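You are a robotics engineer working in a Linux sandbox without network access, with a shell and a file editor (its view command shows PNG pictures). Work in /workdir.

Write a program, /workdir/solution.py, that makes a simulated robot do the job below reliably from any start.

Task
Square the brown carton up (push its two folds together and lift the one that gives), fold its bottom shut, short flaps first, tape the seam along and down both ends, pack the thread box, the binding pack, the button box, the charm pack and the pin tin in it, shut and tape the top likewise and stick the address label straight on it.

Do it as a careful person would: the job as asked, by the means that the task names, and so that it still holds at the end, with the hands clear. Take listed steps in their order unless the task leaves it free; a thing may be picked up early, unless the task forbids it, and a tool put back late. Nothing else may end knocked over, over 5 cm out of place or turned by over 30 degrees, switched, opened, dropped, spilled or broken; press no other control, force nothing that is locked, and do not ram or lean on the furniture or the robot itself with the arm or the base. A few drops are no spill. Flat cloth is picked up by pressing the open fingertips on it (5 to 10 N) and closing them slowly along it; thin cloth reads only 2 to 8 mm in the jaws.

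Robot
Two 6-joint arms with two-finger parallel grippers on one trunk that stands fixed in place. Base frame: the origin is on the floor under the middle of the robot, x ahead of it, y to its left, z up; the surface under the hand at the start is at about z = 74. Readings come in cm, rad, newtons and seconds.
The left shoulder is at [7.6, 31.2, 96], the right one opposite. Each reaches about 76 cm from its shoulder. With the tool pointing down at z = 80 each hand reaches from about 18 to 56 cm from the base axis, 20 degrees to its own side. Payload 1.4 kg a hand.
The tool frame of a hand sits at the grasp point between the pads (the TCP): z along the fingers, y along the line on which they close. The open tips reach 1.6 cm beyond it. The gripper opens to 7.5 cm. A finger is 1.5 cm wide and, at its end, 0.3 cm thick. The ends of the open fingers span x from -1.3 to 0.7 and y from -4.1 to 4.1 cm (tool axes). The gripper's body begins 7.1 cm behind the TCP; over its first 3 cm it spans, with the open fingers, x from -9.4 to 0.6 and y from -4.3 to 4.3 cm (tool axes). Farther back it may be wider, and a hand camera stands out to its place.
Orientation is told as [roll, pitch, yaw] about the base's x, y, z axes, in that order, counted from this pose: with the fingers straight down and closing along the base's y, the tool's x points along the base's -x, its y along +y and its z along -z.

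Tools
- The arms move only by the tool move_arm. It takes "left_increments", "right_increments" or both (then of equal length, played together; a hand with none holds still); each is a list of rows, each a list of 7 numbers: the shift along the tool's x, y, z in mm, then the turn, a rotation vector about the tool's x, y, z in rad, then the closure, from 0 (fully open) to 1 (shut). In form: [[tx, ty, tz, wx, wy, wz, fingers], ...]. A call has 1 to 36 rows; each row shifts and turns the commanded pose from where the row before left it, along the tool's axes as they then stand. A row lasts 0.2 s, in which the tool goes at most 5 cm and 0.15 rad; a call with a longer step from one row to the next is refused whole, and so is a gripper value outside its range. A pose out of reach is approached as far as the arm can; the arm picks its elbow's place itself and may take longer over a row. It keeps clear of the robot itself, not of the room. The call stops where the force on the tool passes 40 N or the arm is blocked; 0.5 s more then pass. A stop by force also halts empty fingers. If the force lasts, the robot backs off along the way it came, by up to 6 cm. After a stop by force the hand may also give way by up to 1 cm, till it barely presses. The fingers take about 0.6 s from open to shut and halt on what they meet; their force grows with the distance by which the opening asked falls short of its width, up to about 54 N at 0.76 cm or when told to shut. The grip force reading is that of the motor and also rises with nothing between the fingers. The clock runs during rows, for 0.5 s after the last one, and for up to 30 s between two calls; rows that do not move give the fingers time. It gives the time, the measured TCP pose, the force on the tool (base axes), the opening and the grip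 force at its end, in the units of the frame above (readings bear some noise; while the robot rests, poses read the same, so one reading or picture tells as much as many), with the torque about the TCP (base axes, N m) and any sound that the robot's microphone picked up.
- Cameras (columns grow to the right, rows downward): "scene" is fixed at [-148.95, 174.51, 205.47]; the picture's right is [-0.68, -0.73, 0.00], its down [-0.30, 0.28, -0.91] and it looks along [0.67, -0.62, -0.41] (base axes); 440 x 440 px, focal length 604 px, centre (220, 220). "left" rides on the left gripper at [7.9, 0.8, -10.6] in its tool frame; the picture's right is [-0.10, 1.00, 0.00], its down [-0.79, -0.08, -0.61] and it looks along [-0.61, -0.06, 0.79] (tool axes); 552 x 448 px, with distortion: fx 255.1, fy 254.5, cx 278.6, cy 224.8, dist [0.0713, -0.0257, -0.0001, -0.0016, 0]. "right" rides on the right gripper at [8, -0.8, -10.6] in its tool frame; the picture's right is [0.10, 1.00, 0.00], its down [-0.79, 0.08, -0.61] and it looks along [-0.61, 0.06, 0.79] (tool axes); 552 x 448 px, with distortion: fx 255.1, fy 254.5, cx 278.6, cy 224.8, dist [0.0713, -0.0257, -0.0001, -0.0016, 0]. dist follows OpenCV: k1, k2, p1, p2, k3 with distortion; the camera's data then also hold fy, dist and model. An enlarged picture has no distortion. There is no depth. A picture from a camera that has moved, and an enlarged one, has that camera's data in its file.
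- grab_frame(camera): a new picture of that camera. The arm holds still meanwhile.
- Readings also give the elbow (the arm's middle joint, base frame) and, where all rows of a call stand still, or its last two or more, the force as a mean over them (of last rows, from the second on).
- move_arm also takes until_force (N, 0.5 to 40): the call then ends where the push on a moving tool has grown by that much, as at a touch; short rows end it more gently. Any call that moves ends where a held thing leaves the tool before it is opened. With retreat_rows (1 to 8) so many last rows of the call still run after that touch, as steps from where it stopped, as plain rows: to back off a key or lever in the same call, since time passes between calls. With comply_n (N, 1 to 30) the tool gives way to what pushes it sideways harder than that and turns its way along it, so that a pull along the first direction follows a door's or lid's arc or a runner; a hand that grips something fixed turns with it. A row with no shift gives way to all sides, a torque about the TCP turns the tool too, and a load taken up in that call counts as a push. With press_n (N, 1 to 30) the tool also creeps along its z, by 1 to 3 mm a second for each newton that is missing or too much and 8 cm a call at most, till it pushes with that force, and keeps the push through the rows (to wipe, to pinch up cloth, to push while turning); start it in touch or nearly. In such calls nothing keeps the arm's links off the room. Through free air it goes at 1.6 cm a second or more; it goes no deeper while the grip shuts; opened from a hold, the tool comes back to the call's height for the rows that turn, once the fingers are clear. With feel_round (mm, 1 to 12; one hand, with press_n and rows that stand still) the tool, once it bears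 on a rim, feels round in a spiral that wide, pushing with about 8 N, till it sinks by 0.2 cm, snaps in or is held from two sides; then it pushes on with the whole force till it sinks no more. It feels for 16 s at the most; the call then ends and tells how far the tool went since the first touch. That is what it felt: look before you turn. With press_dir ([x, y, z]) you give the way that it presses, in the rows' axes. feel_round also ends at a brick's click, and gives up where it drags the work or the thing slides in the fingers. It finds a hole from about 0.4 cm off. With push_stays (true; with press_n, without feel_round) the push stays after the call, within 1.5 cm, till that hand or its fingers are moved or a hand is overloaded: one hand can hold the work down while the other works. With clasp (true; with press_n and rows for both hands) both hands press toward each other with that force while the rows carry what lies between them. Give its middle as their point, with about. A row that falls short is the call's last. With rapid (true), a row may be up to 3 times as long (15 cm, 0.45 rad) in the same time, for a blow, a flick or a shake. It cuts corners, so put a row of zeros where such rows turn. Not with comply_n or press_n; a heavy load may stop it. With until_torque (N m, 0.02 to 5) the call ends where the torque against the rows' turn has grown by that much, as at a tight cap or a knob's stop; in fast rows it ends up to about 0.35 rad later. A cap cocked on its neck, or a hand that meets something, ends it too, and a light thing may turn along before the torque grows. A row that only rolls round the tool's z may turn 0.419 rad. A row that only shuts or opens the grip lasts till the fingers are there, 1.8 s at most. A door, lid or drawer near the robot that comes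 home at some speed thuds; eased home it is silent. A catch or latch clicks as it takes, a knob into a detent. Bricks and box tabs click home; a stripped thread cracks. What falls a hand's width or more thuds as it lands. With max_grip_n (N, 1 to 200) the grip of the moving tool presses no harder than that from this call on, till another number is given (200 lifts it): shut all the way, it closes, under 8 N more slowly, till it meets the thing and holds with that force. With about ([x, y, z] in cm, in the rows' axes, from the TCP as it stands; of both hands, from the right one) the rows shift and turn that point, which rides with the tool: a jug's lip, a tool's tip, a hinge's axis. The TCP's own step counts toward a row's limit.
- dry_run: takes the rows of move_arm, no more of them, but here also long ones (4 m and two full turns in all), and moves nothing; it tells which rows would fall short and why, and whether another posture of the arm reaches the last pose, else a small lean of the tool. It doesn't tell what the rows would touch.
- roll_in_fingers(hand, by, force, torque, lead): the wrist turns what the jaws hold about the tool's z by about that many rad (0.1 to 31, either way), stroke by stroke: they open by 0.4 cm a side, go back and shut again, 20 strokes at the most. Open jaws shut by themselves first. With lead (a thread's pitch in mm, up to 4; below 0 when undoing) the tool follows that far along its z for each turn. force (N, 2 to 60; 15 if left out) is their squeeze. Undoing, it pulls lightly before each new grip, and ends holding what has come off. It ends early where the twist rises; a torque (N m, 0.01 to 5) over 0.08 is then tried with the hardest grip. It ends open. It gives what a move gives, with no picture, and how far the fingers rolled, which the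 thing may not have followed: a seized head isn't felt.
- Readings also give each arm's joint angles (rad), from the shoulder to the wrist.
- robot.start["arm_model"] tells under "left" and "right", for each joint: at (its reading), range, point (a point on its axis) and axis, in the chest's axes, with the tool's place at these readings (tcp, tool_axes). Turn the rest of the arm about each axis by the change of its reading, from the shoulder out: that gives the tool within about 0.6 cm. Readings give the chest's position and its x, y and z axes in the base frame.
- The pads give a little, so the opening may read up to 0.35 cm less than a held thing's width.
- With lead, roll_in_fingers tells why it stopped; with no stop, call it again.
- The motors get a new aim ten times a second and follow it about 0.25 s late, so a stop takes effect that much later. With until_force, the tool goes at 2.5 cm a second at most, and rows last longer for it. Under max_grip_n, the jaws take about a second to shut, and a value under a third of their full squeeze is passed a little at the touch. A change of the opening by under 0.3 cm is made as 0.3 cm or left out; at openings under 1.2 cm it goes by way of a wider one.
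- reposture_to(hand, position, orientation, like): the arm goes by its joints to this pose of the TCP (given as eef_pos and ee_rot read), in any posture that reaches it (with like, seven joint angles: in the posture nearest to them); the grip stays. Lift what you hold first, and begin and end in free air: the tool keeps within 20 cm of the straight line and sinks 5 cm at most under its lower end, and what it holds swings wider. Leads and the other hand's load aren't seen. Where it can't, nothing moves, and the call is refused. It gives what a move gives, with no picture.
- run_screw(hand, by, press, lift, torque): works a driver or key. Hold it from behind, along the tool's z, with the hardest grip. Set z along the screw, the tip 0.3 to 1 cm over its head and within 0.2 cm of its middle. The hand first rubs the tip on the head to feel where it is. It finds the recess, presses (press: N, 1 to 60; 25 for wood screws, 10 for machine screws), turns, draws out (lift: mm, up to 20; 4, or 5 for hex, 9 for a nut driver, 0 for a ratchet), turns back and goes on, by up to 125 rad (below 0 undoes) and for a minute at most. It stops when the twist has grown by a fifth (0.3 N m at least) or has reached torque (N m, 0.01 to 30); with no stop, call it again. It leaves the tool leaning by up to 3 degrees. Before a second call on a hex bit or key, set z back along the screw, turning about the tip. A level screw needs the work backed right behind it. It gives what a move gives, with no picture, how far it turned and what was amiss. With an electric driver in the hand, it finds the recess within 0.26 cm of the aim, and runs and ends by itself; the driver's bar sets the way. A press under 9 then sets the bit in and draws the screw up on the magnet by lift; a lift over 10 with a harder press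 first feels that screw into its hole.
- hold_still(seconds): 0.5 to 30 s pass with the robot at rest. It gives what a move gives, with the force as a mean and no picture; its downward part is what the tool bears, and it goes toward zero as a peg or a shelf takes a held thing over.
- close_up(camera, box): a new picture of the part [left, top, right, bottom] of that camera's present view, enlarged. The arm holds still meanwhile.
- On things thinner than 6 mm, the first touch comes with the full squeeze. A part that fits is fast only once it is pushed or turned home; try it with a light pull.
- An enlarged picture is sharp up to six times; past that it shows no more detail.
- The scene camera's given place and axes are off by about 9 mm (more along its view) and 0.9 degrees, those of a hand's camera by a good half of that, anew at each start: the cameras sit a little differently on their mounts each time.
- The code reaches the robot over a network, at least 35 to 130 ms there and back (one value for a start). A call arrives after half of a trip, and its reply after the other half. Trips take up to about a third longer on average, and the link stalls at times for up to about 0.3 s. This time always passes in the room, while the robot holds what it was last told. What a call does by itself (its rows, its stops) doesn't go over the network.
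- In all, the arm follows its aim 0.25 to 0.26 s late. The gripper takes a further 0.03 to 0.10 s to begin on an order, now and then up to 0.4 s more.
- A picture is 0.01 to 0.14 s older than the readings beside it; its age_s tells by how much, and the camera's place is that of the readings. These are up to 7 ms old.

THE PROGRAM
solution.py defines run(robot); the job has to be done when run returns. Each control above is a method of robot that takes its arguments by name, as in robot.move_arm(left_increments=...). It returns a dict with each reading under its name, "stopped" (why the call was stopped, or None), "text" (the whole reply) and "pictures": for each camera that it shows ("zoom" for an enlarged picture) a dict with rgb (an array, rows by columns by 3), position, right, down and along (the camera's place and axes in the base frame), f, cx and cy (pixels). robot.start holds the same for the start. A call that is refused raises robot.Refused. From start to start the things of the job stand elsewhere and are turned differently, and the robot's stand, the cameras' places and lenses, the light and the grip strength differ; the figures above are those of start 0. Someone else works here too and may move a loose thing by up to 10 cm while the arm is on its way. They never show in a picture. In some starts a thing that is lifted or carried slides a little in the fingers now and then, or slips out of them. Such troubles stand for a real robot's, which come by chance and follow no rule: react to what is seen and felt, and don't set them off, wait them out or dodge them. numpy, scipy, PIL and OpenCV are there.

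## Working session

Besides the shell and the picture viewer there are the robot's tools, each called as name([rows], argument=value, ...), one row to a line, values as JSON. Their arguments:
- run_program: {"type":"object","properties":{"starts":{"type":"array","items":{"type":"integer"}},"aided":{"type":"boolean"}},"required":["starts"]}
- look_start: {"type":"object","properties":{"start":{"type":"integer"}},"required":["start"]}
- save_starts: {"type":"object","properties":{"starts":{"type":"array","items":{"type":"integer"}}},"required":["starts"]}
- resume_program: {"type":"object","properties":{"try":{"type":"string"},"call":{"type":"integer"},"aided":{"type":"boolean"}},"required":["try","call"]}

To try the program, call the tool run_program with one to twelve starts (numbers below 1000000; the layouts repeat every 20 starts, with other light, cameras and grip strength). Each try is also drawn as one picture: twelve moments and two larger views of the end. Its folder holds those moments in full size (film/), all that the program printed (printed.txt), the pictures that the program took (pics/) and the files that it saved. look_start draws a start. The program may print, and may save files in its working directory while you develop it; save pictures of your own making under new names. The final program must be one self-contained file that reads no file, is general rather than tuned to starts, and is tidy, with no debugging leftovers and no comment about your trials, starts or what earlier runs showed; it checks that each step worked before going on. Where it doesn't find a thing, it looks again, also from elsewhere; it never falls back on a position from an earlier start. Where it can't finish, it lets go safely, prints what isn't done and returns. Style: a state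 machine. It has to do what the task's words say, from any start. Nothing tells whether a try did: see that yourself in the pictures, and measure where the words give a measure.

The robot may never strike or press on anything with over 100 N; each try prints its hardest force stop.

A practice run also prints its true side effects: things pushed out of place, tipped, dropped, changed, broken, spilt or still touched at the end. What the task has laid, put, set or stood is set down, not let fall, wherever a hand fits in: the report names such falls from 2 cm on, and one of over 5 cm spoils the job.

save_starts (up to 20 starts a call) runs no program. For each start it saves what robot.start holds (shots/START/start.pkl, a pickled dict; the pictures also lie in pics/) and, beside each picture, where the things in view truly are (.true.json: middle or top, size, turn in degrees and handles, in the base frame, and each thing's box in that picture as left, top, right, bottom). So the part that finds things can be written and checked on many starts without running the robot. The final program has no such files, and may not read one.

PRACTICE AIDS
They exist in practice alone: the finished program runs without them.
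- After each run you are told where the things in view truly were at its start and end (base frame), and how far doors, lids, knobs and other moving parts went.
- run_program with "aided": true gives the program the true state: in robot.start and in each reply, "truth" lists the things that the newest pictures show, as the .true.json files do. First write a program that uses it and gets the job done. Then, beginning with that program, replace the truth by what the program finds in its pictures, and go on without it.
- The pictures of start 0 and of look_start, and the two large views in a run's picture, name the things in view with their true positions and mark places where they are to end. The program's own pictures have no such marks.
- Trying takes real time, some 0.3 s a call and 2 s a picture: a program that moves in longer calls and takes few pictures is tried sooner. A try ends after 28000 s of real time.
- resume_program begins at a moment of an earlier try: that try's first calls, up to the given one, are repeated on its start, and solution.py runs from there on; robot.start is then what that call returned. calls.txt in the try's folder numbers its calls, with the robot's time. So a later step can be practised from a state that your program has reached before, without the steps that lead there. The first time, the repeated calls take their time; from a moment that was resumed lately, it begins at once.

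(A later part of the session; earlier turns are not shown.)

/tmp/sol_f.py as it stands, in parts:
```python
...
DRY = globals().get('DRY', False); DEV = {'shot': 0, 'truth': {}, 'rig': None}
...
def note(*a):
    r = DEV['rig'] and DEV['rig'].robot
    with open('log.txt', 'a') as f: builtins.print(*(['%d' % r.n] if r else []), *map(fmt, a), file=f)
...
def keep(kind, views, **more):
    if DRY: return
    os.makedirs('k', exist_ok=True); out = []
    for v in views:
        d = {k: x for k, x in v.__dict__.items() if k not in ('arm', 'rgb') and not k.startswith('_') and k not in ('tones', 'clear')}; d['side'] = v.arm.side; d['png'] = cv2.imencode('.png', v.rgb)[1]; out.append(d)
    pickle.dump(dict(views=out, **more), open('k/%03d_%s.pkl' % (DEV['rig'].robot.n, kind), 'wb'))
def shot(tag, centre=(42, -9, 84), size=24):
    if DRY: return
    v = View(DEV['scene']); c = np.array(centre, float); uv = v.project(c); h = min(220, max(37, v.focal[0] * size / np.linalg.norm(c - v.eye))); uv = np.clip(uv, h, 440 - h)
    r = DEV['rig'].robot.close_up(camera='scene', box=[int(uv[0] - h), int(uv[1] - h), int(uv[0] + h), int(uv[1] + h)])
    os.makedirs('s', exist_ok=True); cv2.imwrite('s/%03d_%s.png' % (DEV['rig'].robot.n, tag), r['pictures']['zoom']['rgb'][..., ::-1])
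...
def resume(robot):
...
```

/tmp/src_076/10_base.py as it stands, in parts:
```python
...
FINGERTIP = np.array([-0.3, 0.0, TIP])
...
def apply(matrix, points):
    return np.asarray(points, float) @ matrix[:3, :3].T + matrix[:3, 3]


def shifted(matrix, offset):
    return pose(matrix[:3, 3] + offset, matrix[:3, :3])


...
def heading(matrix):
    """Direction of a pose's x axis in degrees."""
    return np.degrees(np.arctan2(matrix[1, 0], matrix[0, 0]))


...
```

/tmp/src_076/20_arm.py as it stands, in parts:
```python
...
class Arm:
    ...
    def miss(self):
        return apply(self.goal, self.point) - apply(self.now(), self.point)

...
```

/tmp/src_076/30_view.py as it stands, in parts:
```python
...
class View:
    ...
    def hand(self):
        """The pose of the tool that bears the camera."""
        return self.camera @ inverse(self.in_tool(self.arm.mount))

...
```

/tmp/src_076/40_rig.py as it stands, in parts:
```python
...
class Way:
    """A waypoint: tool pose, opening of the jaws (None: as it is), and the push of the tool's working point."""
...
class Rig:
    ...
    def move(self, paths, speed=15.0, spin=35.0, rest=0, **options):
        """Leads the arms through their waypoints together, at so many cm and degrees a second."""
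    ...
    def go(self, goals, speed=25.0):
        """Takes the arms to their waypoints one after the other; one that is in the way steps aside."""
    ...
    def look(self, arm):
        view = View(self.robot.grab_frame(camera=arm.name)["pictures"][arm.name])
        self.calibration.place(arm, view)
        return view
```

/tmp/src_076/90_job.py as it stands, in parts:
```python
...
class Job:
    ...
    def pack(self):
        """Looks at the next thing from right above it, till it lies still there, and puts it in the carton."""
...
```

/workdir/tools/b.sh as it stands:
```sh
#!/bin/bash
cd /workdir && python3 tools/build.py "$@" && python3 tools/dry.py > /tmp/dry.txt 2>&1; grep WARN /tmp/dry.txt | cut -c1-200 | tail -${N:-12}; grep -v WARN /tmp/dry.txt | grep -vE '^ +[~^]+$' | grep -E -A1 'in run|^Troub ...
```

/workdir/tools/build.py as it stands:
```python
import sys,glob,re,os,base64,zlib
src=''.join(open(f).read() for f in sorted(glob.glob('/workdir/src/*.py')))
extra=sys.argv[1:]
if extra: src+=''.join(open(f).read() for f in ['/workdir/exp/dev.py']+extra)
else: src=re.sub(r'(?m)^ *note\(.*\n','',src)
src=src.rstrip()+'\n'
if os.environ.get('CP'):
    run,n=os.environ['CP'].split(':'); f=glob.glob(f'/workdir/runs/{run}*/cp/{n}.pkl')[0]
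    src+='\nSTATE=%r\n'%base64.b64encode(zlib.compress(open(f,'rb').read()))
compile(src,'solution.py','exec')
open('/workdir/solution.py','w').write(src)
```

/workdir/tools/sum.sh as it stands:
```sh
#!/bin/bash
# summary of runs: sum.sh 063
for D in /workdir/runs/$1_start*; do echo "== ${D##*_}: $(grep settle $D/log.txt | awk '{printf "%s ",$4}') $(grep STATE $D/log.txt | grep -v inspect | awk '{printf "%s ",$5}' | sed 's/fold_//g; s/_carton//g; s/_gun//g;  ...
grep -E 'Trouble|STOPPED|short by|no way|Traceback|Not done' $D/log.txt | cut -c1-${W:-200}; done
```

```bash
cd /workdir && tools/sum.sh 077 | cut -c1-330; grep -n -B8 -A3 "finger landed" runs/077_start44/log.txt | cut -c1-190 | head -70
```

```text
== start42: oooooooooooooooooo  align square stand short move long tape recover tape check_tape turn_over stand pack look_in shove look_in pack look_in shove look_in pack look_in pack look_in pack look_in move short long tape check_tape align label check_label return return rest 
241    STOPPED stopped in row 19 (right hand): the held thing left the tool; the commanded pose is now the measured one | right joints allow a turn about the tool's z of: [0.524, -3.665] / stopped in 
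241 PRINT Trouble in tape: an arm was stopped: stopped in row 19 (right hand): the held thing left the tool; the commanded pose is now the measured one.
== start43: oooooooooooooooooo  align square stand short move long tape check_tape turn_over slide stand pack look_in shove look_in pack look_in shove look_in pack look_in pack look_in pack look_in move short long tape check_tape align label check_label return return rest 
== start44: ooooooooooooooooo-  align square stand short move long tape check_tape turn_over stand pack look_in shove look_in pack look_in shove look_in pack look_in pack recover pack look_in pack recover pack recover pack recover pack recover pack recover pack recover pack recover pack recover pack recover pack recover pack 
393 PRINT Trouble in pack: a finger landed on the charm pack.
435 PRINT Trouble in pack: a finger landed on the pin tin.
454 PRINT Trouble in pack: a finger landed on the pin tin.
473 PRINT Trouble in pack: a finger landed on the pin tin.
492 PRINT Trouble in pack: a finger landed on the pin tin.
511 PRINT Trouble in pack: a finger landed on the pin tin.
530 PRINT Trouble in pack: a finger landed on the pin tin.
549 PRINT Trouble in pack: a finger landed on the pin tin.
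568 PRINT Trouble in pack: a finger landed on the pin tin.
587 PRINT Trouble in pack: a finger landed on the pin tin.
606 PRINT Trouble in pack: a finger landed on the pin tin.
637 PRINT Not done: pack it; shut and tape its top; stick the label on.
== start45: oooooooooooooooooo  align square stand move short move long tape check_tape turn_over stand pack look_in shove look_in pack look_in shove look_in pack look_in pack look_in pack look_in move short long tape check_tape align label check_label return return rest 
== start46: oooooooooooooooooo  align square stand short move long tape check_tape turn_over stand pack look_in shove look_in pack look_in shove look_in pack look_in pack look_in pack look_in move short long tape check_tape align label check_label return return rest 
== start47: ooooo-oooooooooooo  align square stand short move long tape check_tape turn_over stand pack look_in shove look_in pack look_in shove look_in pack look_in pack recover pack look_in pack look_in move short long tape check_tape align label check_label return return rest 
397 PRINT Trouble in pack: the charm pack has swung down in the fingers.
406    ! left hand out of reach, approached as far as the arm can: row 1 (row 1: the arm can't take that pose from this posture; short by 0.0 cm and 0.052 rad)
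== start48: oooooooooooooooooo  align square stand short move long tape check_tape turn_over slide stand pack look_in shove look_in pack look_in shove look_in pack look_in pack look_in pack look_in move short long tape check_tape align label check_label return return rest 
== start49: ooooooooooooooooox  align square stand short move long tape check_tape turn_over stand pack look_in shove look_in pack look_in shove look_in pack look_in pack look_in pack look_in move short long tape check_tape align label check_label return return rest 
== start50: oxooo-oooooooooooo  square stand short move long tape check_tape turn_over stand pack look_in shove look_in pack recover pack look_in shove look_in pack look_in pack look_in pack look_in move short long tape check_tape align label check_label return return rest 
313 PRINT Trouble in pack: a finger landed on the binding pack.
== start51: o-ooo-oooooooooooo  square stand short long tape check_tape turn_over stand pack look_in shove look_in pack look_in shove look_in pack look_in pack look_in pack recover pack look_in move short long tape check_tape align label check_label return return rest 
384 PRINT Trouble in pack: the hand missed the pin tin.
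== start52: ooooo-oooooooooooo  square stand short move long tape check_tape turn_over stand pack look_in shove look_in pack look_in shove look_in pack look_in pack look_in pack look_in move short long tape check_tape align label check_label return return rest 
== start53: ooooo-oooooooooooo  square stand short move long tape check_tape turn_over stand pack recover pack look_in shove look_in pack look_in shove look_in pack look_in pack look_in pack look_in move short long tape check_tape align label check_label return return rest 
273 PRINT Trouble in pack: a finger landed on the thread box.
137-375    in hand button box (0.3 0.01 0.04 0.86 -0.14) 0.88 | err (-0.01 0.18 0.04) 1.12
138-377 down (0.15 0.06 -0.62) 4.13
139-379 STATE 2 3 inspect 1
140-384 carton stands (43.03 -7.22 150) sh -2 fl (-0 2 0 -1) un (90 90 90 90) q 0.90 | err (0.05 0.02 -0.25) sh 0 (-0 2 -1 -0) res 0.08
141-384 STATE 2 3 look_in 1
142-386    inside thread(1.6 3.8 -3.1 4.8 3) binding(1.8 -3.5 -3.7 -5.2 3) button(-7.3 -3.6 -3.3 -0.2 0) moved (-0.05 -0.02 0)
143-386    patch button box 22.12 5.56 -10.00
144-386 STATE 2 2 pack 1
145:393 PRINT Trouble in pack: a finger landed on the charm pack.
146-393 STATE 2 2 recover 1
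147-401 carton stands (42.94 -7.2 150.1) sh -2 fl (-0 2 0 -1) un (90 90 90 90) q 0.90 | err (-0.04 0.05 -0.16) sh -0 (-0 2 -0 -0) res 0.08
148-401 STATE 2 2 inspect 1
--
152-417    in hand charm pack (0.23 0.03 0.2 -0.06 0.8) 0.90 | err (-0.01 0.13 0.15) 0.24
153-419 down (0.29 -0.02 -0.61) 5.58
154-421 STATE 2 2 inspect 2
155-426 carton stands (43.02 -7.22 149.9) sh -2 fl (0 2 0 -1) un (90 90 90 90) q 0.90 | err (0.04 0.02 -0.31) sh 0 (0 2 -1 -0) res 0.08
156-426 STATE 2 2 look_in 1
157-428    inside thread(1.6 3.8 -3.1 4.8 3) binding(1.8 -3.5 -3.7 -5.2 3) button(-7.3 -3.6 -3.3 -0.2 0) charm(-1 -3.2 -1.6 -0.2 3) moved (-0.04 -0.02 0)
158-428    patch charm pack 17.12 0.38 -3.25
159-428 STATE 2 1 pack 1
160:435 PRINT Trouble in pack: a finger landed on the pin tin.
161-435 STATE 2 1 recover 1
162-443 carton stands (42.92 -7.19 150) sh -3 fl (-0 2 2 -1) un (90 90 90 90) q 0.90 | err (-0.06 0.05 -0.27) sh -0 (-0 2 1 -0) res 0.08
163-443 STATE 2 1 inspect 1
164-447 carton stands (43.03 -7.22 149.9) sh -2 fl (-0 2 0 -1) un (90 90 90 90) q 0.90 | err (0.06 0.02 -0.29) sh 0 (-0 2 -0 -0) res 0.08
165-447 STATE 2 1 pack 2
166:454 PRINT Trouble in pack: a finger landed on the pin tin.
167-454 STATE 2 1 recover 2
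168-462 carton stands (42.95 -7.21 150) sh -3 fl (-0 2 2 -1) un (90 90 90 90) q 0.90 | err (-0.03 0.04 -0.25) sh -0 (-0 2 1 -0) res 0.08
169-462 STATE 2 1 inspect 2
170-466 carton stands (43.02 -7.22 149.9) sh -2 fl (-0 2 1 -1) un (90 90 90 90) q 0.90 | err (0.05 0.02 -0.31) sh 0 (-0 2 -0 -0) res 0.08
171-466 STATE 2 1 pack 3
172:473 PRINT Trouble in pack: a finger landed on the pin tin.
173-473 STATE 2 1 recover 3
174-481 carton stands (42.94 -7.2 150) sh -3 fl (-0 2 1 -1) un (90 90 90 90) q 0.90 | err (-0.04 0.05 -0.24) sh -0 (-0 2 0 -0) res 0.08
175-481 STATE 2 1 inspect 3
176-485 carton stands (43.04 -7.22 150) sh -2 fl (-0 2 1 -1) un (90 90 90 90) q 0.90 | err (0.06 0.02 -0.29) sh 0 (-0 2 0 -0) res 0.08
177-485 STATE 2 1 pack 4
178:492 PRINT Trouble in pack: a finger landed on the pin tin.
179-492 STATE 2 1 recover 4
180-500 carton stands (42.88 -7.19 150) sh -3 fl (0 2 1 -1) un (90 90 90 90) q 0.90 | err (-0.1 0.06 -0.21) sh -0 (0 2 -0 -0) res 0.08
181-500 STATE 2 1 inspect 4
182-504 carton stands (43.03 -7.21 150) sh -2 fl (-0 2 0 -1) un (90 90 90 90) q 0.90 | err (0.05 0.03 -0.26) sh 0 (-0 2 -1 -0) res 0.08
183-504 STATE 2 1 pack 5
184:511 PRINT Trouble in pack: a finger landed on the pin tin.
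185-511 STATE 2 1 recover 5
186-519 carton stands (42.93 -7.19 149.9) sh -3 fl (-0 2 1 -1) un (90 90 90 90) q 0.90 | err (-0.05 0.06 -0.34) sh -0 (-0 2 0 -0) res 0.08
187-519 STATE 2 1 inspect 5
188-523 carton stands (43.02 -7.21 149.9) sh -2 fl (-0 2 0 -1) un (90 90 90 90) q 0.90 | err (0.04 0.03 -0.35) sh 0 (-0 2 -1 -0) res 0.08
189-523 STATE 2 1 pack 6
190:530 PRINT Trouble in pack: a finger landed on the pin tin.
191-530 STATE 2 1 recover 6
192-538 carton stands (42.91 -7.19 150) sh -3 fl (0 1 1 -1) un (90 90 90 90) q 0.90 | err (-0.07 0.06 -0.24) sh -0 (0 1 -0 -0) res 0.08
193-538 STATE 2 1 inspect 6
194-542 carton stands (43.03 -7.22 149.9) sh -2 fl (-0 2 0 -1) un (90 90 90 90) q 0.90 | err (0.05 0.02 -0.34) sh 0 (-0 2 -1 -0) res 0.08
195-542 STATE 2 1 pack 7
196:549 PRINT Trouble in pack: a finger landed on the pin tin.
197-549 STATE 2 1 recover 7
198-557 carton stands (42.9 -7.19 149.9) sh -3 fl (-0 2 2 -1) un (90 90 90 90) q 0.90 | err (-0.08 0.06 -0.31) sh -0 (-0 2 1 -0) res 0.08
199-557 STATE 2 1 inspect 7
200-561 carton stands (43.03 -7.22 150) sh -2 fl (-0 2 0 -1) un (90 90 90 90) q 0.90 | err (0.05 0.02 -0.24) sh 0 (-0 2 -1 -0) res 0.08
201-561 STATE 2 1 pack 8
202:568 PRINT Trouble in pack: a finger landed on the pin tin.
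203-568 STATE 2 1 recover 8
204-576 carton stands (42.9 -7.18 149.9) sh -3 fl (-0 2 1 -1) un (90 90 90 90) q 0.90 | err (-0.07 0.07 -0.32) sh -1 (-0 2 0 -0) res 0.08
205-576 STATE 2 1 inspect 8
206-580 carton stands (43.04 -7.22 150) sh -2 fl (-0 1 1 -1) un (90 90 90 90) q 0.90 | err (0.06 0.02 -0.26) sh 0 (-0 1 0 -0) res 0.08
207-580 STATE 2 1 pack 9
208:587 PRINT Trouble in pack: a finger landed on the pin tin.
```

```bash
cd /workdir && sed -n 428,440p runs/077_start44/calls.txt | cut -c1-260; ls runs/077_start44/ runs/077_start44/k | tr '\n' ' ' | cut -c1-1500; cat exp/truth.py | cut -c1-260 | head -60
```

```text
428 841.0 s grab_frame
429 845.2 s move_arm
430 851.2 s move_arm
431 851.3 s grab_frame
432 854.1 s move_arm
433 854.2 s grab_frame
434 855.2 s move_arm
435 856.7 s move_arm
436 857.9 s move_arm
437 859.8 s move_arm
438 861.0 s move_arm
439 863.0 s move_arm
440 865.6 s move_arm
runs/077_start44/: calls.txt cp film film.png k log.txt pics printed.txt solution.py  runs/077_start44/k: 027_carton.pkl 027_survey.pkl 029_find.pkl 044_carton.pkl 064_carton.pkl 082_carton.pkl 097_carton.pkl 119_carton.pkl 133_carton.pkl 174_carton.pkl 176_find.pkl 257_carton.pkl 261_carton.pkl 276_carton.pkl 291_carton.pkl 294_find.pkl 303_held.pkl 312_carton.pkl 314_inside.pkl 325_carton.pkl 327_inside.pkl 330_find.pkl 339_held.pkl 348_carton.pkl 350_inside.pkl 361_carton.pkl 363_inside.pkl 366_find.pkl 375_held.pkl 384_carton.pkl 386_inside.pkl 401_carton.pkl 405_carton.pkl 417_held.pkl 426_carton.pkl 428_inside.pkl 443_carton.pkl 447_carton.pkl 462_carton.pkl 466_carton.pkl 481_carton.pkl 485_carton.pkl 500_carton.pkl 504_carton.pkl 519_carton.pkl 523_carton.pkl 538_carton.pkl 542_carton.pkl 557_carton.pkl 561_carton.pkl 576_carton.pkl 580_carton.pkl 595_carton.pkl 599_carton.pkl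 614_carton.pkl 618_carton.pkl 624_find.pkl 
TRUE = {'tape gun': 'red tape gun'}
DEV['off'] = np.zeros(3)
_fit_carton = fit_carton
def fit_carton(sight, guess, reach, turn_by):
    if DRY: return (guess.but(place=DEV.get('place', guess.place)) if len(sight) > 2 else guess), 1.0
    c, q = _fit_carton(sight, guess, reach, turn_by); t, res = true_carton(seen(sight.views), guess)
    keep('carton', sight.views, guess=guess.__dict__, true=t and t.__dict__, res=res, found=c.__dict__)
    if t and len(sight.views) > 6: DEV['off'] = np.r_[(c.place - t.place)[:2], 0]; note('frame off', DEV['off'])
    note('carton', tell(c), 'q', q, *(('| err', c.place - t.place - DEV['off'], 'sh %.0f' % (c.shear - t.shear), (c.flaps - t.flaps).round(), 'res', res) if t else ()))
    return c, q
if DRY: Sight = lambda views, *a: views
_find = Thing.find
def find(self, views, centre=(0, 0), reach=np.inf, screens=(), ground=0.0):
    name = TRUE.get(self.name, self.name)
    if DRY: return DEV['job'].carton.frame @ LABEL_ON_CARTON if self is LABEL and ground else true_flat(DEV['truth'][name], None, 1, 90 * (self is LABEL)) if len(views) > 2 else DEV['job'].places[self.name]
    global note; keepnote = note; said = []; note = lambda *a: said.extend(a)
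    try: f = _find(self, views, centre, reach, screens, ground)
    finally: note = keepnote
    t = seen(views).get(name); e = None if f is None or not t else np.r_[f[:3, 3] - t['centre'] - DEV['off'], wrap(heading(f) - t['yaw'] - 90 * (self is LABEL), 360 / self.turns) * (self.turns < 9)]
    odd = f is None or e is None or np.abs(e / (.35, .35, .2, 2.5)).max() > 1
    if len(views) < 6 and (odd or self in (GUN, LABEL)): keep('find', views, name=self.name, centre=centre, reach=reach, ground=ground)
    if odd or self in (GUN, LABEL): note(*said, 'NONE' if f is None else '', 'err', e, *(('true', t['centre'], t['yaw'], 'tilt', t['tilt']) if odd and t else ()))
    return f
Thing.find = find
_init = Job.__init__
def init(self, robot): _init(self, robot); DEV['job'] = self
Job.__init__ = init
def spy_on(tag, arm, name, own):
    """look and log where a held thing is in the hand"""
    if DRY: return
    v = DEV['rig'].look(arm); t = v.truth.get(name); keep(tag, [v], name=name, own=own)
    if t: F = arm.now() @ own; note('   held', tag, name, 'off', F[:3, :3].T @ (np.array(t['centre']) + DEV['off'] - F[:3, 3]), 'tilt', t['tilt'], 'yaw', wrap(t['yaw'] - heading(F), 90), arm.opening)
_patch_inside = patch_inside
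def patch_inside(v, good, carton):
    job = DEV['job']
    if DRY: return np.zeros((0, 2)) if good is not job.goods[0] or not job.stowed else np.full((100, 2), -2.0 if job.visits[job.key(job.shove)] else -5.0)
    if good is job.goods[0] and not hasattr(v, 'told_of'):
        v.told_of = 1; keep('inside', [v], carton=carton.__dict__, name=good.name); c, res = true_carton(v.truth, carton); K = (c if res < 1 else carton).frame
        note('   inside', *[g.name.split()[0] + fmt(np.r_[apply(inverse(K), t['centre']), wrap(t['yaw'] - heading(K), 180), t['tilt']].round(1)) for g in GOODS for t in [v.truth.get(g.name)] if t and t['centre'][1] < 4], 'moved', K[:3, 3] + DEV['off'] - carton
    return _patch_inside(v, good, carton)
_lay_label = lay_label
def lay_label(rig, frame, swing):
    if not DRY: keep('peeled', [rig.look(rig.right)], swing=swing)
    _lay_label(rig, frame, swing)
if DRY: tape_shows = lambda views, carton: True
_in_hand = Thing.in_hand
def in_hand(self, view, grip, *guess):
    if DRY:
        DEV['looks'] = DEV.get('looks', 0) + 1
        return np.array(eval(os.environ.get('SLID', '0,0,0,0,0')), float) * (self.name in os.environ.get('WHO', '') and (self is not GUN or len(guess)) and DEV.setdefault('n' + self.name, DEV['looks']) == DEV['looks'])
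    global note; keepnote = note; said = []; note = lambda *a: said.extend(a)
    try: x = _in_hand(self, view, grip, *guess)
    finally: note = keepnote
    if self is not GUN or len(said) > 4:
        t = view.truth.get(self.name); F = view.hand() @ inverse(slid(grip, x)); keep('held', [view], name=self.name)
        note(*said, *(('| err', F[:3, 3] - t['centre'] - DEV['off'], np.degrees(np.arccos(F[2, 2])) - t['tilt']) if t else ()))
    return x
Thing.in_hand = in_hand
_press_label = press_label
def press_label(rig, frame):
```

```bash
cd /workdir && cat > exp/e37.py <<'END'
def run(robot):
    job=resume(robot); rig=job.rig; hand=rig.left
    global take_good
    class Stop(Exception): pass
    def take_good(rig, good, grasp):
        note('grasp', grasp.tool[:3,3], 'head', heading(grasp.tool), 'z', grasp.tool[:3,2], 'y', grasp.tool[:3,1], grasp.opening, 'tips', apply(grasp.tool,FINGERTIP), 'place', job.places[good.name][:3,3], 'off', DEV['off'], 'errors', hand.errors)
        rig.go({hand: Way(shifted(grasp.tool, 5 * Z), grasp.opening)})
        note('above', hand.miss(), hand.force)
        for h in (3,2,1.5,1,0.5,0):
            rig.move({hand: Way(shifted(grasp.tool,h*Z),grasp.opening)}, speed=7, rest=2)
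            note('h',h, hand.miss(), hand.force, 'read', hand.read[:3,3], 'cmd', hand.command[:3,3])
        if not DRY: keep('x',[rig.look(hand)]); shot('t',(41,14.5,78),12)
        raise Stop
    try: job.pack()
    except Stop: pass
END
CP=077_start44:428 tools/b.sh exp/truth.py exp/e37.py
```

```text
dry ok, t=20
```

resume_program(try="077_start44", call=428, aided=true)

```text
start 44: the program ran to its end; ended at 862 s after 14 calls; force stops 0; side effects: none; picture: runs/078_start44/film.png
truly, at the start (base frame, cm): brown carton middle [37.5, -6.2, 74.2], turned -102.0 degrees; thread box middle [56.0, 25.0, 76.1], turned -90.0 degrees; brown carton inside top [33.2, -5.2, 82.3], turned -102.0 degrees; binding pack middle [47.0, 25.0, 75.6], turned -90.0 degrees; button box middle [38.0, 26.0, 75.9], turned -90.0 degrees; charm pack middle [53.0, 14.3, 75.8], turned -90.0 degrees; pin tin middle [41.0, 14.5, 75.7], turned -90.0 degrees; address label middle [58.2, -29.9, 81.5], turned -87.0 degrees; brown carton front bottom flap middle [28.6, -4.3, 74.2], turned to 0.0 degrees (shut 90.0, open 0.0); brown carton left bottom flap middle [29.7, -0.9, 74.8], turned to 0.0 degrees (shut 90.0, open 0.0); brown carton left wall middle [38.2, -2.7, 74.8], turned to 2.0 degrees (shut 90.0, open 0.0); brown carton back bottom flap middle [25.3, -19.9, 75.1], turned to 0.0 degrees (shut 90.0, open 0.0); brown carton back wall middle [34.2, -21.8, 75.1], turned to 178.0 degrees (shut 90.0, open 0.0); brown carton right bottom flap middle [25.0, -23.4, 74.5], turned to -0.0 degrees (shut 90.0, open 0.0); brown carton left top flap middle [46.8, -4.5, 74.8], turned to 0.0 degrees (shut 90.0, open 0.0); brown carton front top flap middle [46.5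, -8.0, 74.2], turned to 0.0 degrees (shut 90.0, open 0.0)
truly, at the end (base frame, cm): brown carton middle [46.7, -0.2, 79.2], turned -30.0 degrees; pin tin middle [41.0, 14.5, 75.7], turned -90.0 degrees; address label middle [58.2, -29.9, 81.5], turned -87.0 degrees; order board middle [47.0, 20.5, 74.3], turned -90.0 degrees; brown carton left wall middle [32.8, -1.7, 79.2], turned to 87.6 degrees (shut 90.0, open 0.0); brown carton left bottom flap middle [36.4, -3.6, 74.6], turned to 89.9 degrees (shut 90.0, open 0.0); brown carton front bottom flap middle [44.7, -3.8, 74.2], turned to 90.2 degrees (shut 90.0, open 0.0); brown carton front top flap middle [46.8, -0.2, 88.4], turned to -0.8 degrees (shut 90.0, open 0.0); brown carton left top flap middle [32.8, -1.7, 88.0], turned to -0.0 degrees (shut 90.0, open 0.0); red tape gun middle [38.2, -55.3, 76.9], turned 40.0 degrees; brown carton back bottom flap middle [41.2, -11.2, 74.2], turned to 90.1 degrees (shut 90.0, open 0.0); brown carton back wall middle [39.2, -14.8, 79.2], turned to 92.4 degrees (shut 90.0, open 0.0); brown carton right wall middle [53.1, -13.3, 79.2], turned to 87.6 degrees (shut 90.0, open 0.0); brown carton back top flap middle [39.2, -14.7, 88.4], turned to 0.9 degrees (shut 90.0, open 0.0); brown carton right top flap middle [53.1, -13.3, 88.0], turned to 0.0 degrees (shut 90.0, open 0.0); label feeder middle [60.8, -29.7, 77.7], turned -87.0 degrees
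truly, parts that move: brown carton front bottom flap turns from 90 (shut) to 0 (open) degrees: 0 at the start, -2.3 to 90.3 on the way, 90.2 at the end; brown carton left bottom flap turns from 90 (shut) to 0 (open) degrees: 0 at the start, 0 to 152.5 on the way, 89.9 at the end; brown carton left wall turns from 90 (shut) to 0 (open) degrees: 2 at the start, 2 to 135 on the way, 87.6 at the end; brown carton back bottom flap turns from 90 (shut) to 0 (open) degrees: 0 at the start, -2.1 to 90.3 on the way, 90.1 at the end; brown carton back wall turns from 90 (shut) to 0 (open) degrees: 178 at the start, 45 to 178 on the way, 92.4 at the end; brown carton right bottom flap turns from 90 (shut) to 0 (open) degrees: -0 at the start, -0 to 152.8 on the way, 89.9 at the end; brown carton left top flap turns from 90 (shut) to 0 (open) degrees: 0 at the start, 0 to 0 on the way, -0 at the end; brown carton front top flap turns from 90 (shut) to 0 (open) degrees: 0 at the start, -2.1 to 4.2 on the way, -0.8 at the end
```

```bash
cd /workdir && cat runs/078_start44/log.txt | cut -c1-420; ls runs/078_start44/s runs/078_start44/pics | tail
```

```text
433 grasp (40.97 16.03 76.44) head 88.68 z (-0.01 -0.58 -0.82) y (1 -0.02 0) 7.50 tips (40.95 14.86 75.31) place (40.94 14.56 75.75) off (0.02 0.26 0) errors (-0 -0 -0 -0.03 0 -0.04 0 -0 0 -0.4 -0.3 0.39 -0 -0 0 -0.68 -0.03 -0.07)
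434 above (0.32 -0.12 -0.68) (-4 0.1 0.9)
435 h 3 (0.32 0 -0.7) (0.14 0.2 0.78) read (40.51 15.9 79.94) cmd (40.82 15.9 79.24)
436 h 2 (0.35 -0.04 -0.55) (-0.33 -0.07 1.07) read (40.46 15.94 78.79) cmd (40.81 15.9 78.23)
437 h 1.50 (0.24 0.04 -0.72) (-0.48 -0.06 0.85) read (40.56 15.86 78.45) cmd (40.8 15.9 77.73)
438 h 1 (0.25 0.03 -0.69) (0.04 -0.08 0.2) read (40.55 15.87 77.92) cmd (40.8 15.9 77.23)
439 h 0.50 (0.33 0.02 -0.67) (-0.72 0.3 1.03) read (40.46 15.88 77.4) cmd (40.79 15.9 76.73)
440 h 0 (0.3 0.05 -0.75) (0.33 0.46 0.5) read (40.49 15.85 76.98) cmd (40.78 15.9 76.22)
480_left.png
482_left.json
482_left.png
491_left.json
491_left.png
492_zoom.json
492_zoom.png

runs/078_start44/s:
442_t.png
```

```bash
cd /workdir && for s in 50 53 51 47 42; do echo "== $s"; grep -B3 -A8 "PRINT" runs/077_start$s/log.txt | grep -v "STATE\|carton st\|roll " | cut -c1-200; done; grep -n "miss()" src/*.py | grep -v note | cut -c1-170; for s in 42 43 44 45 46 47 48 49 50 51 52 53; do echo $s $(grep " down " runs/077_start$s/log.txt | awk '{print $5}' | tr -d ')' | tr '\n' ' ') shut $(grep " shut " runs/077_start$s/log.txt | awk '{print $5}' | tr -d ')'); done
```

```text
== 50
309    find binding pack (34.8 24.95 177.7) 24 0.55 0.56 -0.79 NONE err None true (47 25 75.6) -90.00 tilt 0
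309    find button box (37.22 25.74 89.22) 34 0.73 0.26 -0.73 NONE err None true (38 26 75.9) -90.00 tilt 0
309    find pin tin (40.32 14.14 -0) 60 0.91 0.90 0.89  err (0.37 -0.12 0.05 -0) true (41 14.5 75.7) -90.00 tilt 0
313 PRINT Trouble in pack: a finger landed on the binding pack.
328    find binding pack (51.94 24.25 85.89) 66 0.76 0.65 -0.56  err (0.8 -0.12 0 -5.11) true (52.2 24.6 75.6) -89.00 tilt 0
328    find button box (35.96 26.95 0.65) 23 0.53 0.62 -0.79 NONE err None true (38 26 75.9) -90.00 tilt 0
328    find pin tin (40.35 14.15 -0) 60 0.91 0.90 0.89  err (0.4 -0.12 0.05 -0) true (41 14.5 75.7) -90.00 tilt 0
== 53
269    find binding pack (47.24 24.88 83.35) 66 0.63 0.29 -0.85 NONE err None true (47 25 75.6) -90.00 tilt 0
269 NONE err None true (38 26 75.9) -90.00 tilt 0
273 PRINT Trouble in pack: a finger landed on the thread box.
288    find thread box (50.22 22.92 -4.01) 76 0.59 0.55 -0.63 NONE err None true (53 24.9 76.1) -90.00 tilt 0
288 NONE err None true (47 25 75.6) -90.00 tilt 0
288 NONE err None true (38 26 75.9) -90.00 tilt 0
== 51
376    patch charm pack 17.31 0.00 -3.50
384 pin tin 0.00
384 PRINT Trouble in pack: the hand missed the pin tin.
405 pin tin 5.26
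409    in hand pin tin (0.06 -0.05 0 -0.82 1.76) 0.88 | err (0.35 0.02 -0.1) -1.39
411 down (-0.3 0.33 -0.72) 5.29
== 47
393 charm pack 5.54
397    in hand charm pack (0.05 -0.05 -0 -5.18 -1.32) 0.29 (0.53 -0.09 0.88 -54.18 -0.55) 0.90 | err (0.07 0.27 0.25) -1.58
397 PRINT Trouble in pack: the charm pack has swung down in the fingers.
406    ! left hand out of reach, approached as far as the arm can: row 1 (row 1: the arm can't take that pose from this posture; short by 0.0 cm and 0.052 rad)
424 charm pack 5.54
428    in hand charm pack (0.31 -0.06 -0.1 -1.83 0.51) 0.88 | err (0.28 0.11 -0.05) -0.92
== 42
238 whole True
241    STOPPED stopped in row 19 (right hand): the held thing left the tool; the commanded pose is now the measured one | right joints allow a turn about the tool's z of: [0.524, -3.665] / stopped in 
241    ! stopped in row 19 (right hand): the held thing left the tool; the commanded pose is now the measured one
241 PRINT Trouble in tape: an arm was stopped: stopped in row 19 (right hand): the held thing left the tool; the commanded pose is now the measured one.
259    find tape gun (41.58 -54.05 40.48) 146 0.84 0.59 -0.15  err (-0.12 0.13 0 0.48)
263 tape gun 2.17
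267 shut (1.78 -1.41 0.42)
src/40_rig.py:102:                    more = extra[arm] + 0.8 * arm.effort(arm.miss() * counted) * counted
src/40_rig.py:104:                if max(np.linalg.norm(arm.miss() * counted) for arm in step) < within:
src/62_gun.py:106:                miss = hand.miss() @ axes
src/62_gun.py:136:        if hand.miss()[2] < -0.8:
src/62_gun.py:169:        self.rise = np.clip(self.hand.miss()[2] - CARD / 2, 0, 0.8)
src/64_pack.py:64:    if hand.miss()[2] < -0.7:
42 -0.35 -0.22 -0.54 -0.11 -0.85 shut 0.37 0.42 0.4
43 -0.51 -0.27 -0.29 -0.31 -0.42 shut 0.24 0.31
44 -0.45 -0.72 -0.62 -0.61 shut 0.27 pack
45 0 -0.19 -0.19 -0.11 -0.76 shut 0.45 0.45
46 -0.03 0.06 -0.09 -0.18 -0.56 shut 0.27 0.34
47 -0.13 -0.1 -0.09 pack: 0.11 -0.37 shut 0.53 0.54
48 -0.25 -0.24 -0.13 0.18 -0.77 shut 0.09 0.13
49 0.16 -0.58 -0.12 0.19 -0.14 shut 0.46 0.5
50 0.11 -0.05 -0.27 -0.13 -0.88 shut 0.26 0.29
51 -0.01 -0.07 -0.02 0.08 -0.72 shut 0.31 0.32
52 -0.14 -0.14 -0.16 -0.28 -0.66 shut 0.33 0.38
53 -0.07 -0.06 -0.07 0.07 -0.42 shut 0.38 0.44
```

```bash
cd /workdir && cat src/50_carton.py src/60_fold.py
```

```text
# ---------------------------------------------------------------- the carton's shape

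LENGTH, WIDTH, HEIGHT = 23.7, 16.7, 10.1   # outside of the walls
CARD, FLAP = 0.35, 8.0
SHORT_HINGE, LONG_HINGE = 4.7, 5.1         # above the middle of the walls
LID = LONG_HINGE + CARD                    # outer face of the shut flaps, with a little to spare
OUTWARD = np.array([X, -X, Y, -Y])         # the two short walls, then the two long ones
FLAT_SHEAR = 88.0
OPEN, FOLDED, SHUT = (0.0,) * 4, (88.0, 88.0, 50.0, 50.0), (90.0,) * 4   # degrees of the four flaps of one end


class Carton:
    """Place and shape of the carton.

    Its frame lies in the middle of the walls, with x along the long ones and z out of the end that is
    worked on. It lies on the long wall at +y, or stands with that end up. Shear is how far it is from
    square; flaps and under tell how far the flaps of that end and of the other one are bent inward.
    """

    def __init__(self, place, lying, shear=0.0, flaps=OPEN, under=OPEN):
        self.place, self.lying, self.shear = np.array(place, float), lying, shear
        self.flaps, self.under = np.array(flaps, float), np.array(under, float)
        self.depth = LONG_HINGE + (FLAP if self.under[2] < 45 else CARD / 2)
        height = CARD + (WIDTH / 2 - CARD) * np.cos(np.radians(shear)) if lying else self.depth
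        self.frame = flat_pose(*self.place[:2], TABLE + height, self.place[2])
        if lying:
            self.frame = self.frame @ pose(axes=about(X, -90))

    def but(self, **changes):
        now = dict(place=self.place, lying=self.lying, shear=self.shear, flaps=self.flaps, under=self.under)
        return Carton(**{**now, **changes})

    def blocks(self):
        """The four walls, the flaps that are worked on, and the other flaps."""
        slant = about(Z, -self.shear)
        walls, flaps, under = [], [], []
        for index, outward in enumerate(OUTWARD):
            short = index < 2
            normal = slant @ outward if short else outward
            middle = (outward * (LENGTH / 2 - CARD) if short else slant @ outward * (WIDTH / 2 - CARD))
            middle = middle + normal * CARD / 2
            edge = np.array([-normal[1], normal[0], 0])
            span = (WIDTH if short else LENGTH) - 2 * CARD
            walls.append(block(self.frame @ pose(middle, np.array([edge, Z, normal]).T), (span, HEIGHT, CARD)))
            for up, degrees, plates in ((1, self.flaps[index], flaps), (-1, self.under[index], under)):
                cos, sin = np.cos(np.radians(degrees)), np.sin(np.radians(degrees))
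                axes = np.array([up * edge, up * cos * Z - sin * normal, cos * normal + up * sin * Z]).T
                hinge = pose(middle + up * Z * (SHORT_HINGE if short else LONG_HINGE), axes)
                plates.append(block(self.frame @ hinge, (span - 0.3, FLAP, CARD), (0, FLAP / 2, 0)))
        return walls + flaps + under

    def holds(self, point):
        """Whether a point lies well within the walls, or a little above them."""
        return np.all(np.abs(apply(inverse(self.frame), point)) < (LENGTH / 2 - 1.5, WIDTH / 2 - 1.5, 9))

    def near(self, place, distance, degrees):
        return np.hypot(*(self.place - place)[:2]) < distance and abs(self.place[2] - place[2]) < degrees


# ---------------------------------------------------------------- handling the carton

FLAT_PLACE = (39.5, -17.0, 90.0)    # x, y and heading where it is squared up,
LYING_PLACE = (39.8, -8.5, 90.0)    # where it lies on its side,
SHORTS_PLACE = (43.4, -9.2, 145.5)  # where the short flaps of its bottom are in reach,
TAPING_PLACE = (43.9, -8.7, 149.0)  # where the other flaps are folded and taped,
PACKING_PLACE = (42.8, -7.2, 150.0)  # where it is packed
LABEL_PLACE = (42.0, -4.5, 170.0)   # and where it gets its label
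CARTON_WEIGHT = 1.3
MAT_FRICTION = 0.4


def lean_axes(frame, along=0.0, across=0.0, yaw=0.0):
    """Fingers down, with the wrist leant toward the frame's x by along and toward its y by across."""
    return frame[:3, :3] @ about(X, -across) @ about(Y, along) @ about(Z, yaw) @ DOWN


def touch(frame, point, axes, force=(0, 0, 0), opening=None):
    """A waypoint with the fingertips at a point of a frame, pushing with a force in its axes."""
    return Way(tool_at(apply(frame, point), axes, FINGERTIP), opening, frame[:3, :3] @ force)


def together(steps):
    return {arm: [step[arm] for step in steps] for arm in steps[0]}


def lift_off(rig, arms, offset=(0, 0, 3)):
    """Ends the hands' push and lifts them."""
    rig.move({arm: [Way(arm.goal), shifted(arm.goal, offset)] for arm in arms}, speed=6)


def drag(rig, carton, place):
    """Slides the carton over the mat under two fingertips; it is flat, or its long flaps are bent inward."""
    spread, aside, top = (10.5, 0.0, TABLE + 1.0) if carton.lying else (7.5, -3.2, carton.frame[2, 3] + LID)
    press, clear = (9.0, 3.0) if min(carton.flaps) > 80 or carton.lying else (12.0, 7.0)
    others = FURNITURE[1:] + [b for name, blocks in rig.things.items() if name != "carton" for b in blocks]
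    rim = outline(carton.but(place=(0, 0, 0)).blocks()[4:])[::3]

    def path(detour):
        """It moves aside by the detour, turns there, and moves back."""
        shift = np.r_[detour, 0]
        corners = [carton.place, mix(carton.place, place, 0.05) + shift, mix(carton.place, place, 0.95) + shift, place]
        return [carton.place] + [mix(a, b, share) for a, b in zip(corners, corners[1:]) for count in
                                 [1 + int((np.hypot(*(b - a)[:2]) + np.radians(abs(b - a)[2]) * spread) / 2.5)]
                                 for share in np.arange(1, count + 1) / count]

    def merit(detour):
        points = np.vstack([apply(flat_pose(*at[:2], 0, at[2]), rim) for at in path(detour)[1:-1]])
        return min(distance_to_blocks(np.c_[points, np.zeros(len(points))], others), 1.5) - 0.05 * np.hypot(*detour)

    def tips(at):
        return {arm: apply(flat_pose(*at[:2], top, at[2]), (arm.side * spread, arm.side * aside, 0)) for arm in rig.arms}

    def hands(at, rise, force, toward=None):
        ways = {}
        for arm, point in tips(at).items():
            pull = 0 if toward is None else MAT_FRICTION * force * unit(point - tips(toward)[arm] + 1e-6)
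            axes = hand_axes(-15 * arm.side, 12, -15 * arm.side)
            ways[arm] = touch(np.eye(4), point + rise * Z, axes, pull - force * Z, 0)
        return ways

    detour = max(product(np.arange(-4.5, 2, 1.5), np.arange(-4.5, 5, 1.5)), key=merit)
    note("drag", detour, merit(detour))
    places = path(detour)
    rig.go(hands(places[0], clear, 0))
    rig.move(together([hands(places[0], clear - 3, 0), hands(places[0], 0, press)]), speed=4)
    rig.insist([hands(at, 0, press, before) for before, at in zip(places, places[1:])], most=3, speed=5, level=True)
    rig.move(together([hands(place, 0, press), hands(place, clear - 3, 0), hands(place, clear, 0)]), speed=5)
    return carton.but(place=place)


def square_up(rig, carton):
    """Pushes the two folds together, lifts the one that gives, and bends it past square so that it stays."""
    left, right = rig.arms
    side = WIDTH - 2 * CARD
    wall = carton.blocks()[2].frame
    frame = flat_pose(*wall[:2, 3], TABLE, carton.place[2] - 90)
    stop, hinge = np.array([0, 11.7, 0.2]), np.array([0, -11.7, 0.4])
    tip, left_axes = (-0.1, 0, TIP), frame[:3, :3] @ hand_axes(0, 0, -45)

    def at(degrees, force, roll=0, steep=None, bite=1.0, back=0.0):
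        fold = hinge + (side - 0.1) * about(X, -degrees) @ -Y
        line = unit(fold - stop)
        press = line if steep is None else about(X, -steep) @ -Y
        axes = frame[:3, :3] @ hand_axes(0, min(0.27 * degrees, -roll, 33), roll)
        point = (-0.1, 0, TIP - bite)
        return {left: Way(tool_at(apply(frame, stop + back * Y), left_axes, tip), 0,
                          frame[:3, :3] @ (line * (1, 1, 0) * force - 2 * Z * (force > 0)), tip),
                right: Way(tool_at(apply(frame, fold + back * press), axes, point), 0,
                           frame[:3, :3] @ (-press * force), point)}

    opened = 90 - carton.shear
    lifting = [(30, 9, 0), (45, 6, -10), (60, 5, -20), (75, 4, -30), (90, 4, -40)]
    if opened < 15:
        start = at(0, 0, bite=0.2, back=1.3)
    else:
        start = at(opened, 0, np.interp(opened, (30, 90), (0, -40)), back=1.5)
    rig.go({arm: Way(shifted(way.tool, 5 * Z), 0) for arm, way in start.items()})
    rig.move(start, speed=8)
    if opened < 15:
        breaking = ((2, 3), (5, 16), (8, 20), (12, 18), (20, 13))
        rig.move(together([at(degrees, force, bite=0.5) for degrees, force in breaking]), speed=4, spin=10)
    rig.move(together([at(*step) for step in lifting if step[0] > opened] + [at(97, 6, -45, 70)]), speed=6, spin=20)
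    rig.move({left: [shifted(left.goal, (0, 5, 6)), shifted(left.goal, (0, 22, 16))]})
    rig.move({right: [at(*step, 80)[right] for step in ((105, 6, -45), (120, 5, -40), (135, 4, -35))]}, speed=6, spin=20)
    rig.wait(6)
    rig.move({right: [at(degrees, force, -40, 80)[right] for degrees, force in ((120, 1), (100, 0), (85, 0))]},
             speed=6, spin=20)
    rig.move({right: shifted(right.goal, (0, -5, 6))})
    return carton.but(place=(*wall[:2, 3], carton.place[2]), shear=0.0)


def pinch_flap(rig, hand):
    rig.grip({hand: 0}, max_grip_n=200)
    note("flap", hand.opening)
    if hand.opening < 0.1:
        raise Trouble("the hand missed the flap")


def stand_up(rig, carton, place):
    """Pinches the upper long flap of the lying carton and stands it on its far end."""
    hand = rig.left
    standing = carton.but(place=place, lying=False)
    offset = inverse(carton.frame) @ carton.blocks()[7].frame
    grip = pose(apply(offset, (0, 2, 0)) + 3 * X, lean_axes(np.eye(4), 55, 0, 180))
    edge = carton.frame @ pose((0, WIDTH / 2, -carton.depth))

    def tipped(degrees):
        return edge @ pose(axes=about(X, degrees)) @ inverse(edge) @ carton.frame

    def rising(degrees):
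        return pose((tipped(degrees) @ grip)[:3, 3], (tipped(22) @ grip)[:3, :3])

    def carrying(share, lift):
        frame = between(tipped(22), standing.frame, share)
        frame[2, 3] = TABLE + carton.depth * abs(frame[2, 2]) + WIDTH / 2 * abs(frame[2, 1]) + lift
        return frame @ grip

    rig.go({hand: Way(rising(0) @ pose((0, 0, -5.5)), 4), rig.right: rest_pose(rig.right)})
    rig.move({hand: rising(0)}, speed=6)
    rig.move({hand: [Way(rising(degrees), opening) for degrees, opening in ((0, 2.4), (8, 1.9), (16, 1.3), (22, 1.2))]},
             speed=6)
    pinch_flap(rig, hand)
    hand.load = (CARTON_WEIGHT, apply(inverse(grip), (0, 0, 0)))
    rig.move({hand: [carrying(0, 1.5)] + [carrying(share, 2) for share in (0.25, 0.5, 0.75, 1)]}, speed=8, spin=22, rest=2)
    rig.move({hand: carrying(1, 0)}, speed=3)
    hand.load = None
    rig.grip({hand: 3.5})
    back = carrying(1, 0) @ pose((0, 0, -5.5))
    rig.move({hand: [back, shifted(back @ pose((0, 0, -1)), 4 * Z)]})
    return standing


def shift(rig, carton, place):
    """Pinches a long flap of the standing carton and slides it to another place."""
    moved = carton.but(place=place)
    motion = moved.frame @ inverse(carton.frame)
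    back = pose((0, 0, -5.5))

    def room(option):
        arm, tool = option
        tools = tool, tool @ back, motion @ tool, motion @ tool @ back
        reach = min(arm.solve(at)[1] for at in tools)
        return min(10 * reach, *(rig.clearance(arm, at, 3.5, skip=("carton",), alone=True) for at in tools), 3)

    grips = [(arm, flap @ pose((np.sign(lean) * 2, 2, 0), lean_axes(pose(axes=about(X, -90)), lean, 0, yaw)))
             for arm in rig.arms for flap, _, _ in carton.blocks()[7:5:-1] for lean in (35, -35, 50, -50, 15, -15)
             for yaw in (0, 180)]
    hand, tool = max(grips, key=room)
    note("shift", hand.name, room((hand, tool)), tool[:3, 3], tool[:3, 2])
    rig.go({hand: Way(tool @ back, 3.5), rig.other(hand): rest_pose(rig.other(hand))})
    rig.move({hand: tool}, speed=6)
    pinch_flap(rig, hand)
    rig.insist([{hand: Way(motion @ tool)}], most=3, within=0.3, level=True, speed=4, spin=12)
    rig.grip({hand: 3.5})
    rig.move({hand: motion @ tool @ back})
    return moved


def clasp(rig, frame, force, across, clear=0.0, along=(30, 22)):
    """Waypoints with the two hands' tips against the end walls, at the origin of a frame."""
    return {arm: touch(frame, (arm.side * (LENGTH / 2 + clear), 0, 0), lean_axes(frame, lean * arm.side, tilt, -90),
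                       (-arm.side * force, 0, 0), 0) for arm, lean, tilt in zip(rig.arms, along, across)}


def slide(rig, carton, place):
    """Takes the lying carton by its end walls and slides it to another place."""
    def hands(share, force, clear=0.0):
        at = mix(carton.place, place, share)
        return clasp(rig, flat_pose(*at[:2], TABLE + 9, at[2]), force, (-5, -5), clear)

    rig.go(hands(0, 0, 2.5))
    rig.move(together([hands(0, 0), hands(0, 5)]), speed=5)
    rig.move(together([hands(1, 5), hands(1, 0), hands(1, 0, 2.5)]), speed=4, spin=12)
    return carton.but(place=place)


def lay_over(rig, carton):
    """Lifts the carton off its open flaps by its end walls, lets it swing, and lays it on its side."""
    radius, foot, force = WIDTH / 2 + 5, 13.9, 8.0
    start = carton.frame @ pose((0, 5, 0.8))
    end = flat_pose(41.5, -8.5, TABLE + radius, 90)

    def rolled(degrees):
        cos, sin = np.cos(np.radians(degrees)), np.sin(np.radians(degrees))
        return end @ pose((0, radius * sin + foot * (1 - cos), radius * (cos - 1) + foot * sin + 0.2))

    high = rolled(22)
    high[2, 3] = TABLE + 20.5
    midway = between(start, high, 0.5)
    midway[2, 3] = TABLE + 20.3

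    def lead(steps, **options):
        rig.move(together([clasp(rig, *step) for step in steps]), **options)

    rig.go(clasp(rig, start, 0, (30, 42), 2.5))
    lead([(start, 0, (30, 42)), (start, force, (30, 42))], speed=5)
    lead([(shifted(start, 3 * Z), force, (30, 42)), (midway, force, (25, 30))], speed=7, spin=20, rest=2)
    lead([(high, force, (10, 10)), (high, force, (-12, -12))], speed=7, spin=20, rest=2)
    lead([(rolled(25), force, (-12, -12)), (rolled(12), force, (-12, -12)), (rolled(0), 0.8 * force, (-10, -10))], speed=4)
    lead([(end, 0, (-10, -10)), (end, 0, (-5, -5), 2.5)], speed=4)
    return Carton(LYING_PLACE, True, under=SHUT)


# ---------------------------------------------------------------- folding flaps

SHORT_STAGES = (0, 55, 92, 142)    # degrees of a short flap, for which the next three hold
SHORT_LEVER, SHORT_OFFSET = (6.5, 6.3, 5.3, 4.1), (3.0, 3.2, 3.8, 4.7)
SHORT_LEAN = {"left": ((38, -5, -91), (21, -1, -92), (16, -1, -93), (15, -2, -92)),
              "right": ((-10, 25, -55), (-10, 17, -87), (-4, 3, -86), (0, -2, -89))}
LONG_STEPS = ((0, 6.8), (8, 6.8), (18, 6.8), (30, 6.8), (45, 6.7), (60, 6.6), (75, 6.3), (91, 5.9))  # degrees, lever
LONG_LEAN = {"left": ((26, -40, 148), (24, 2, 148)), "right": ((2, 32, -162), (0, 5, -162))}
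STOP_LEAN = {"left": (22, -35, 148), "right": (10, 44, 155)}


def flap_point(outward, degrees, lever, off):
    """A point on the outer face of a flap, or so far off it."""
    hinge, half = (SHORT_HINGE, (LENGTH - CARD) / 2) if outward[0] else (LONG_HINGE, (WIDTH - CARD) / 2)
    cos, sin = np.cos(np.radians(degrees)), np.sin(np.radians(degrees))
    return outward * (half - lever * sin + off * cos) + Z * (hinge + lever * cos + off * sin)


def flap_force(outward, degrees, lever):
    """The push that bends a flap's crease."""
    moment = (28.0 if outward[0] else 42.0) * min(1, degrees / 15 + 0.1)
    return -(outward * np.cos(np.radians(degrees)) + Z * np.sin(np.radians(degrees))) * moment / lever


def fold_short_flaps(rig, carton):
    """Bends both short flaps at once, far past level, so that they spring back to level only."""
    def at(degrees, off=0.4, share=1.0):
        ways = {}
        for arm in rig.arms:
            outward = arm.side * X
            lever, offset, *lean = (np.interp(degrees, SHORT_STAGES, column) for column in
                                    (SHORT_LEVER, SHORT_OFFSET, *zip(*SHORT_LEAN[arm.name])))
            ways[arm] = touch(carton.frame, flap_point(outward, degrees, lever, off) + offset * Y,
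                              lean_axes(carton.frame, *lean), share * flap_force(outward, degrees, lever), 0)
        return ways

    rig.go(at(0, 2.5, 0))
    for stretch in ((0, 10, 22), (45, 68), (88, 105), (125, 144, 144)):
        rig.insist([at(degrees) for degrees in stretch], most=3, tries=1, speed=6)
    rig.wait(6)
    rig.move(together([at(115, share=0.4), at(88, share=0), at(80, 3, 0)]), speed=8)
    return carton.but(shear=0.0, flaps=(85, 85, *carton.flaps[2:]))


def fold_long_flap(rig, carton, mover):
    """Bends the long flap on one hand's side down once, while the other hand keeps the carton from sliding."""
    frame, stopper, outward = carton.frame, rig.other(mover), -mover.side * Y
    own, facing = (3, 2) if mover is rig.left else (2, 3)
    stop_height = LONG_HINGE + 3.5 if carton.flaps[facing] < 15 else 4.2

    def pushing(degrees, lever, off=0.4, share=1.0):
        force = share * flap_force(outward, degrees, lever)
        cos, sin = np.cos(np.radians(degrees)), np.sin(np.radians(degrees))
        rubbing = -0.3 * np.linalg.norm(force) * cos * (Z * cos - outward * sin)
        return touch(frame, flap_point(outward, degrees, lever, off),
                     lean_axes(frame, *mix(*LONG_LEAN[mover.name], degrees / 90)), force + rubbing, 0)

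    def stopping(off, force):
        return touch(frame, -outward * (WIDTH / 2 + 0.25 + off) + stop_height * Z,
                     lean_axes(frame, *STOP_LEAN[stopper.name]), force * (outward - 0.2 * Z), 0)

    rig.go({mover: pushing(0, 6.8, 2, 0), stopper: stopping(2, 0)})
    rig.insist([{mover: pushing(*step), stopper: stopping(0, -0.85 * flap_force(outward, *step) @ outward)}
                for step in LONG_STEPS], speed=6)
    rig.wait(3)
    rig.move({stopper: stopping(2, 0), mover: [pushing(70, 6, share=0.3), pushing(50, 6, share=0), pushing(45, 6, 3, 0)]},
             speed=8)
    flaps = carton.flaps.copy()
    flaps[own] = 50
    return carton.but(flaps=flaps)
```

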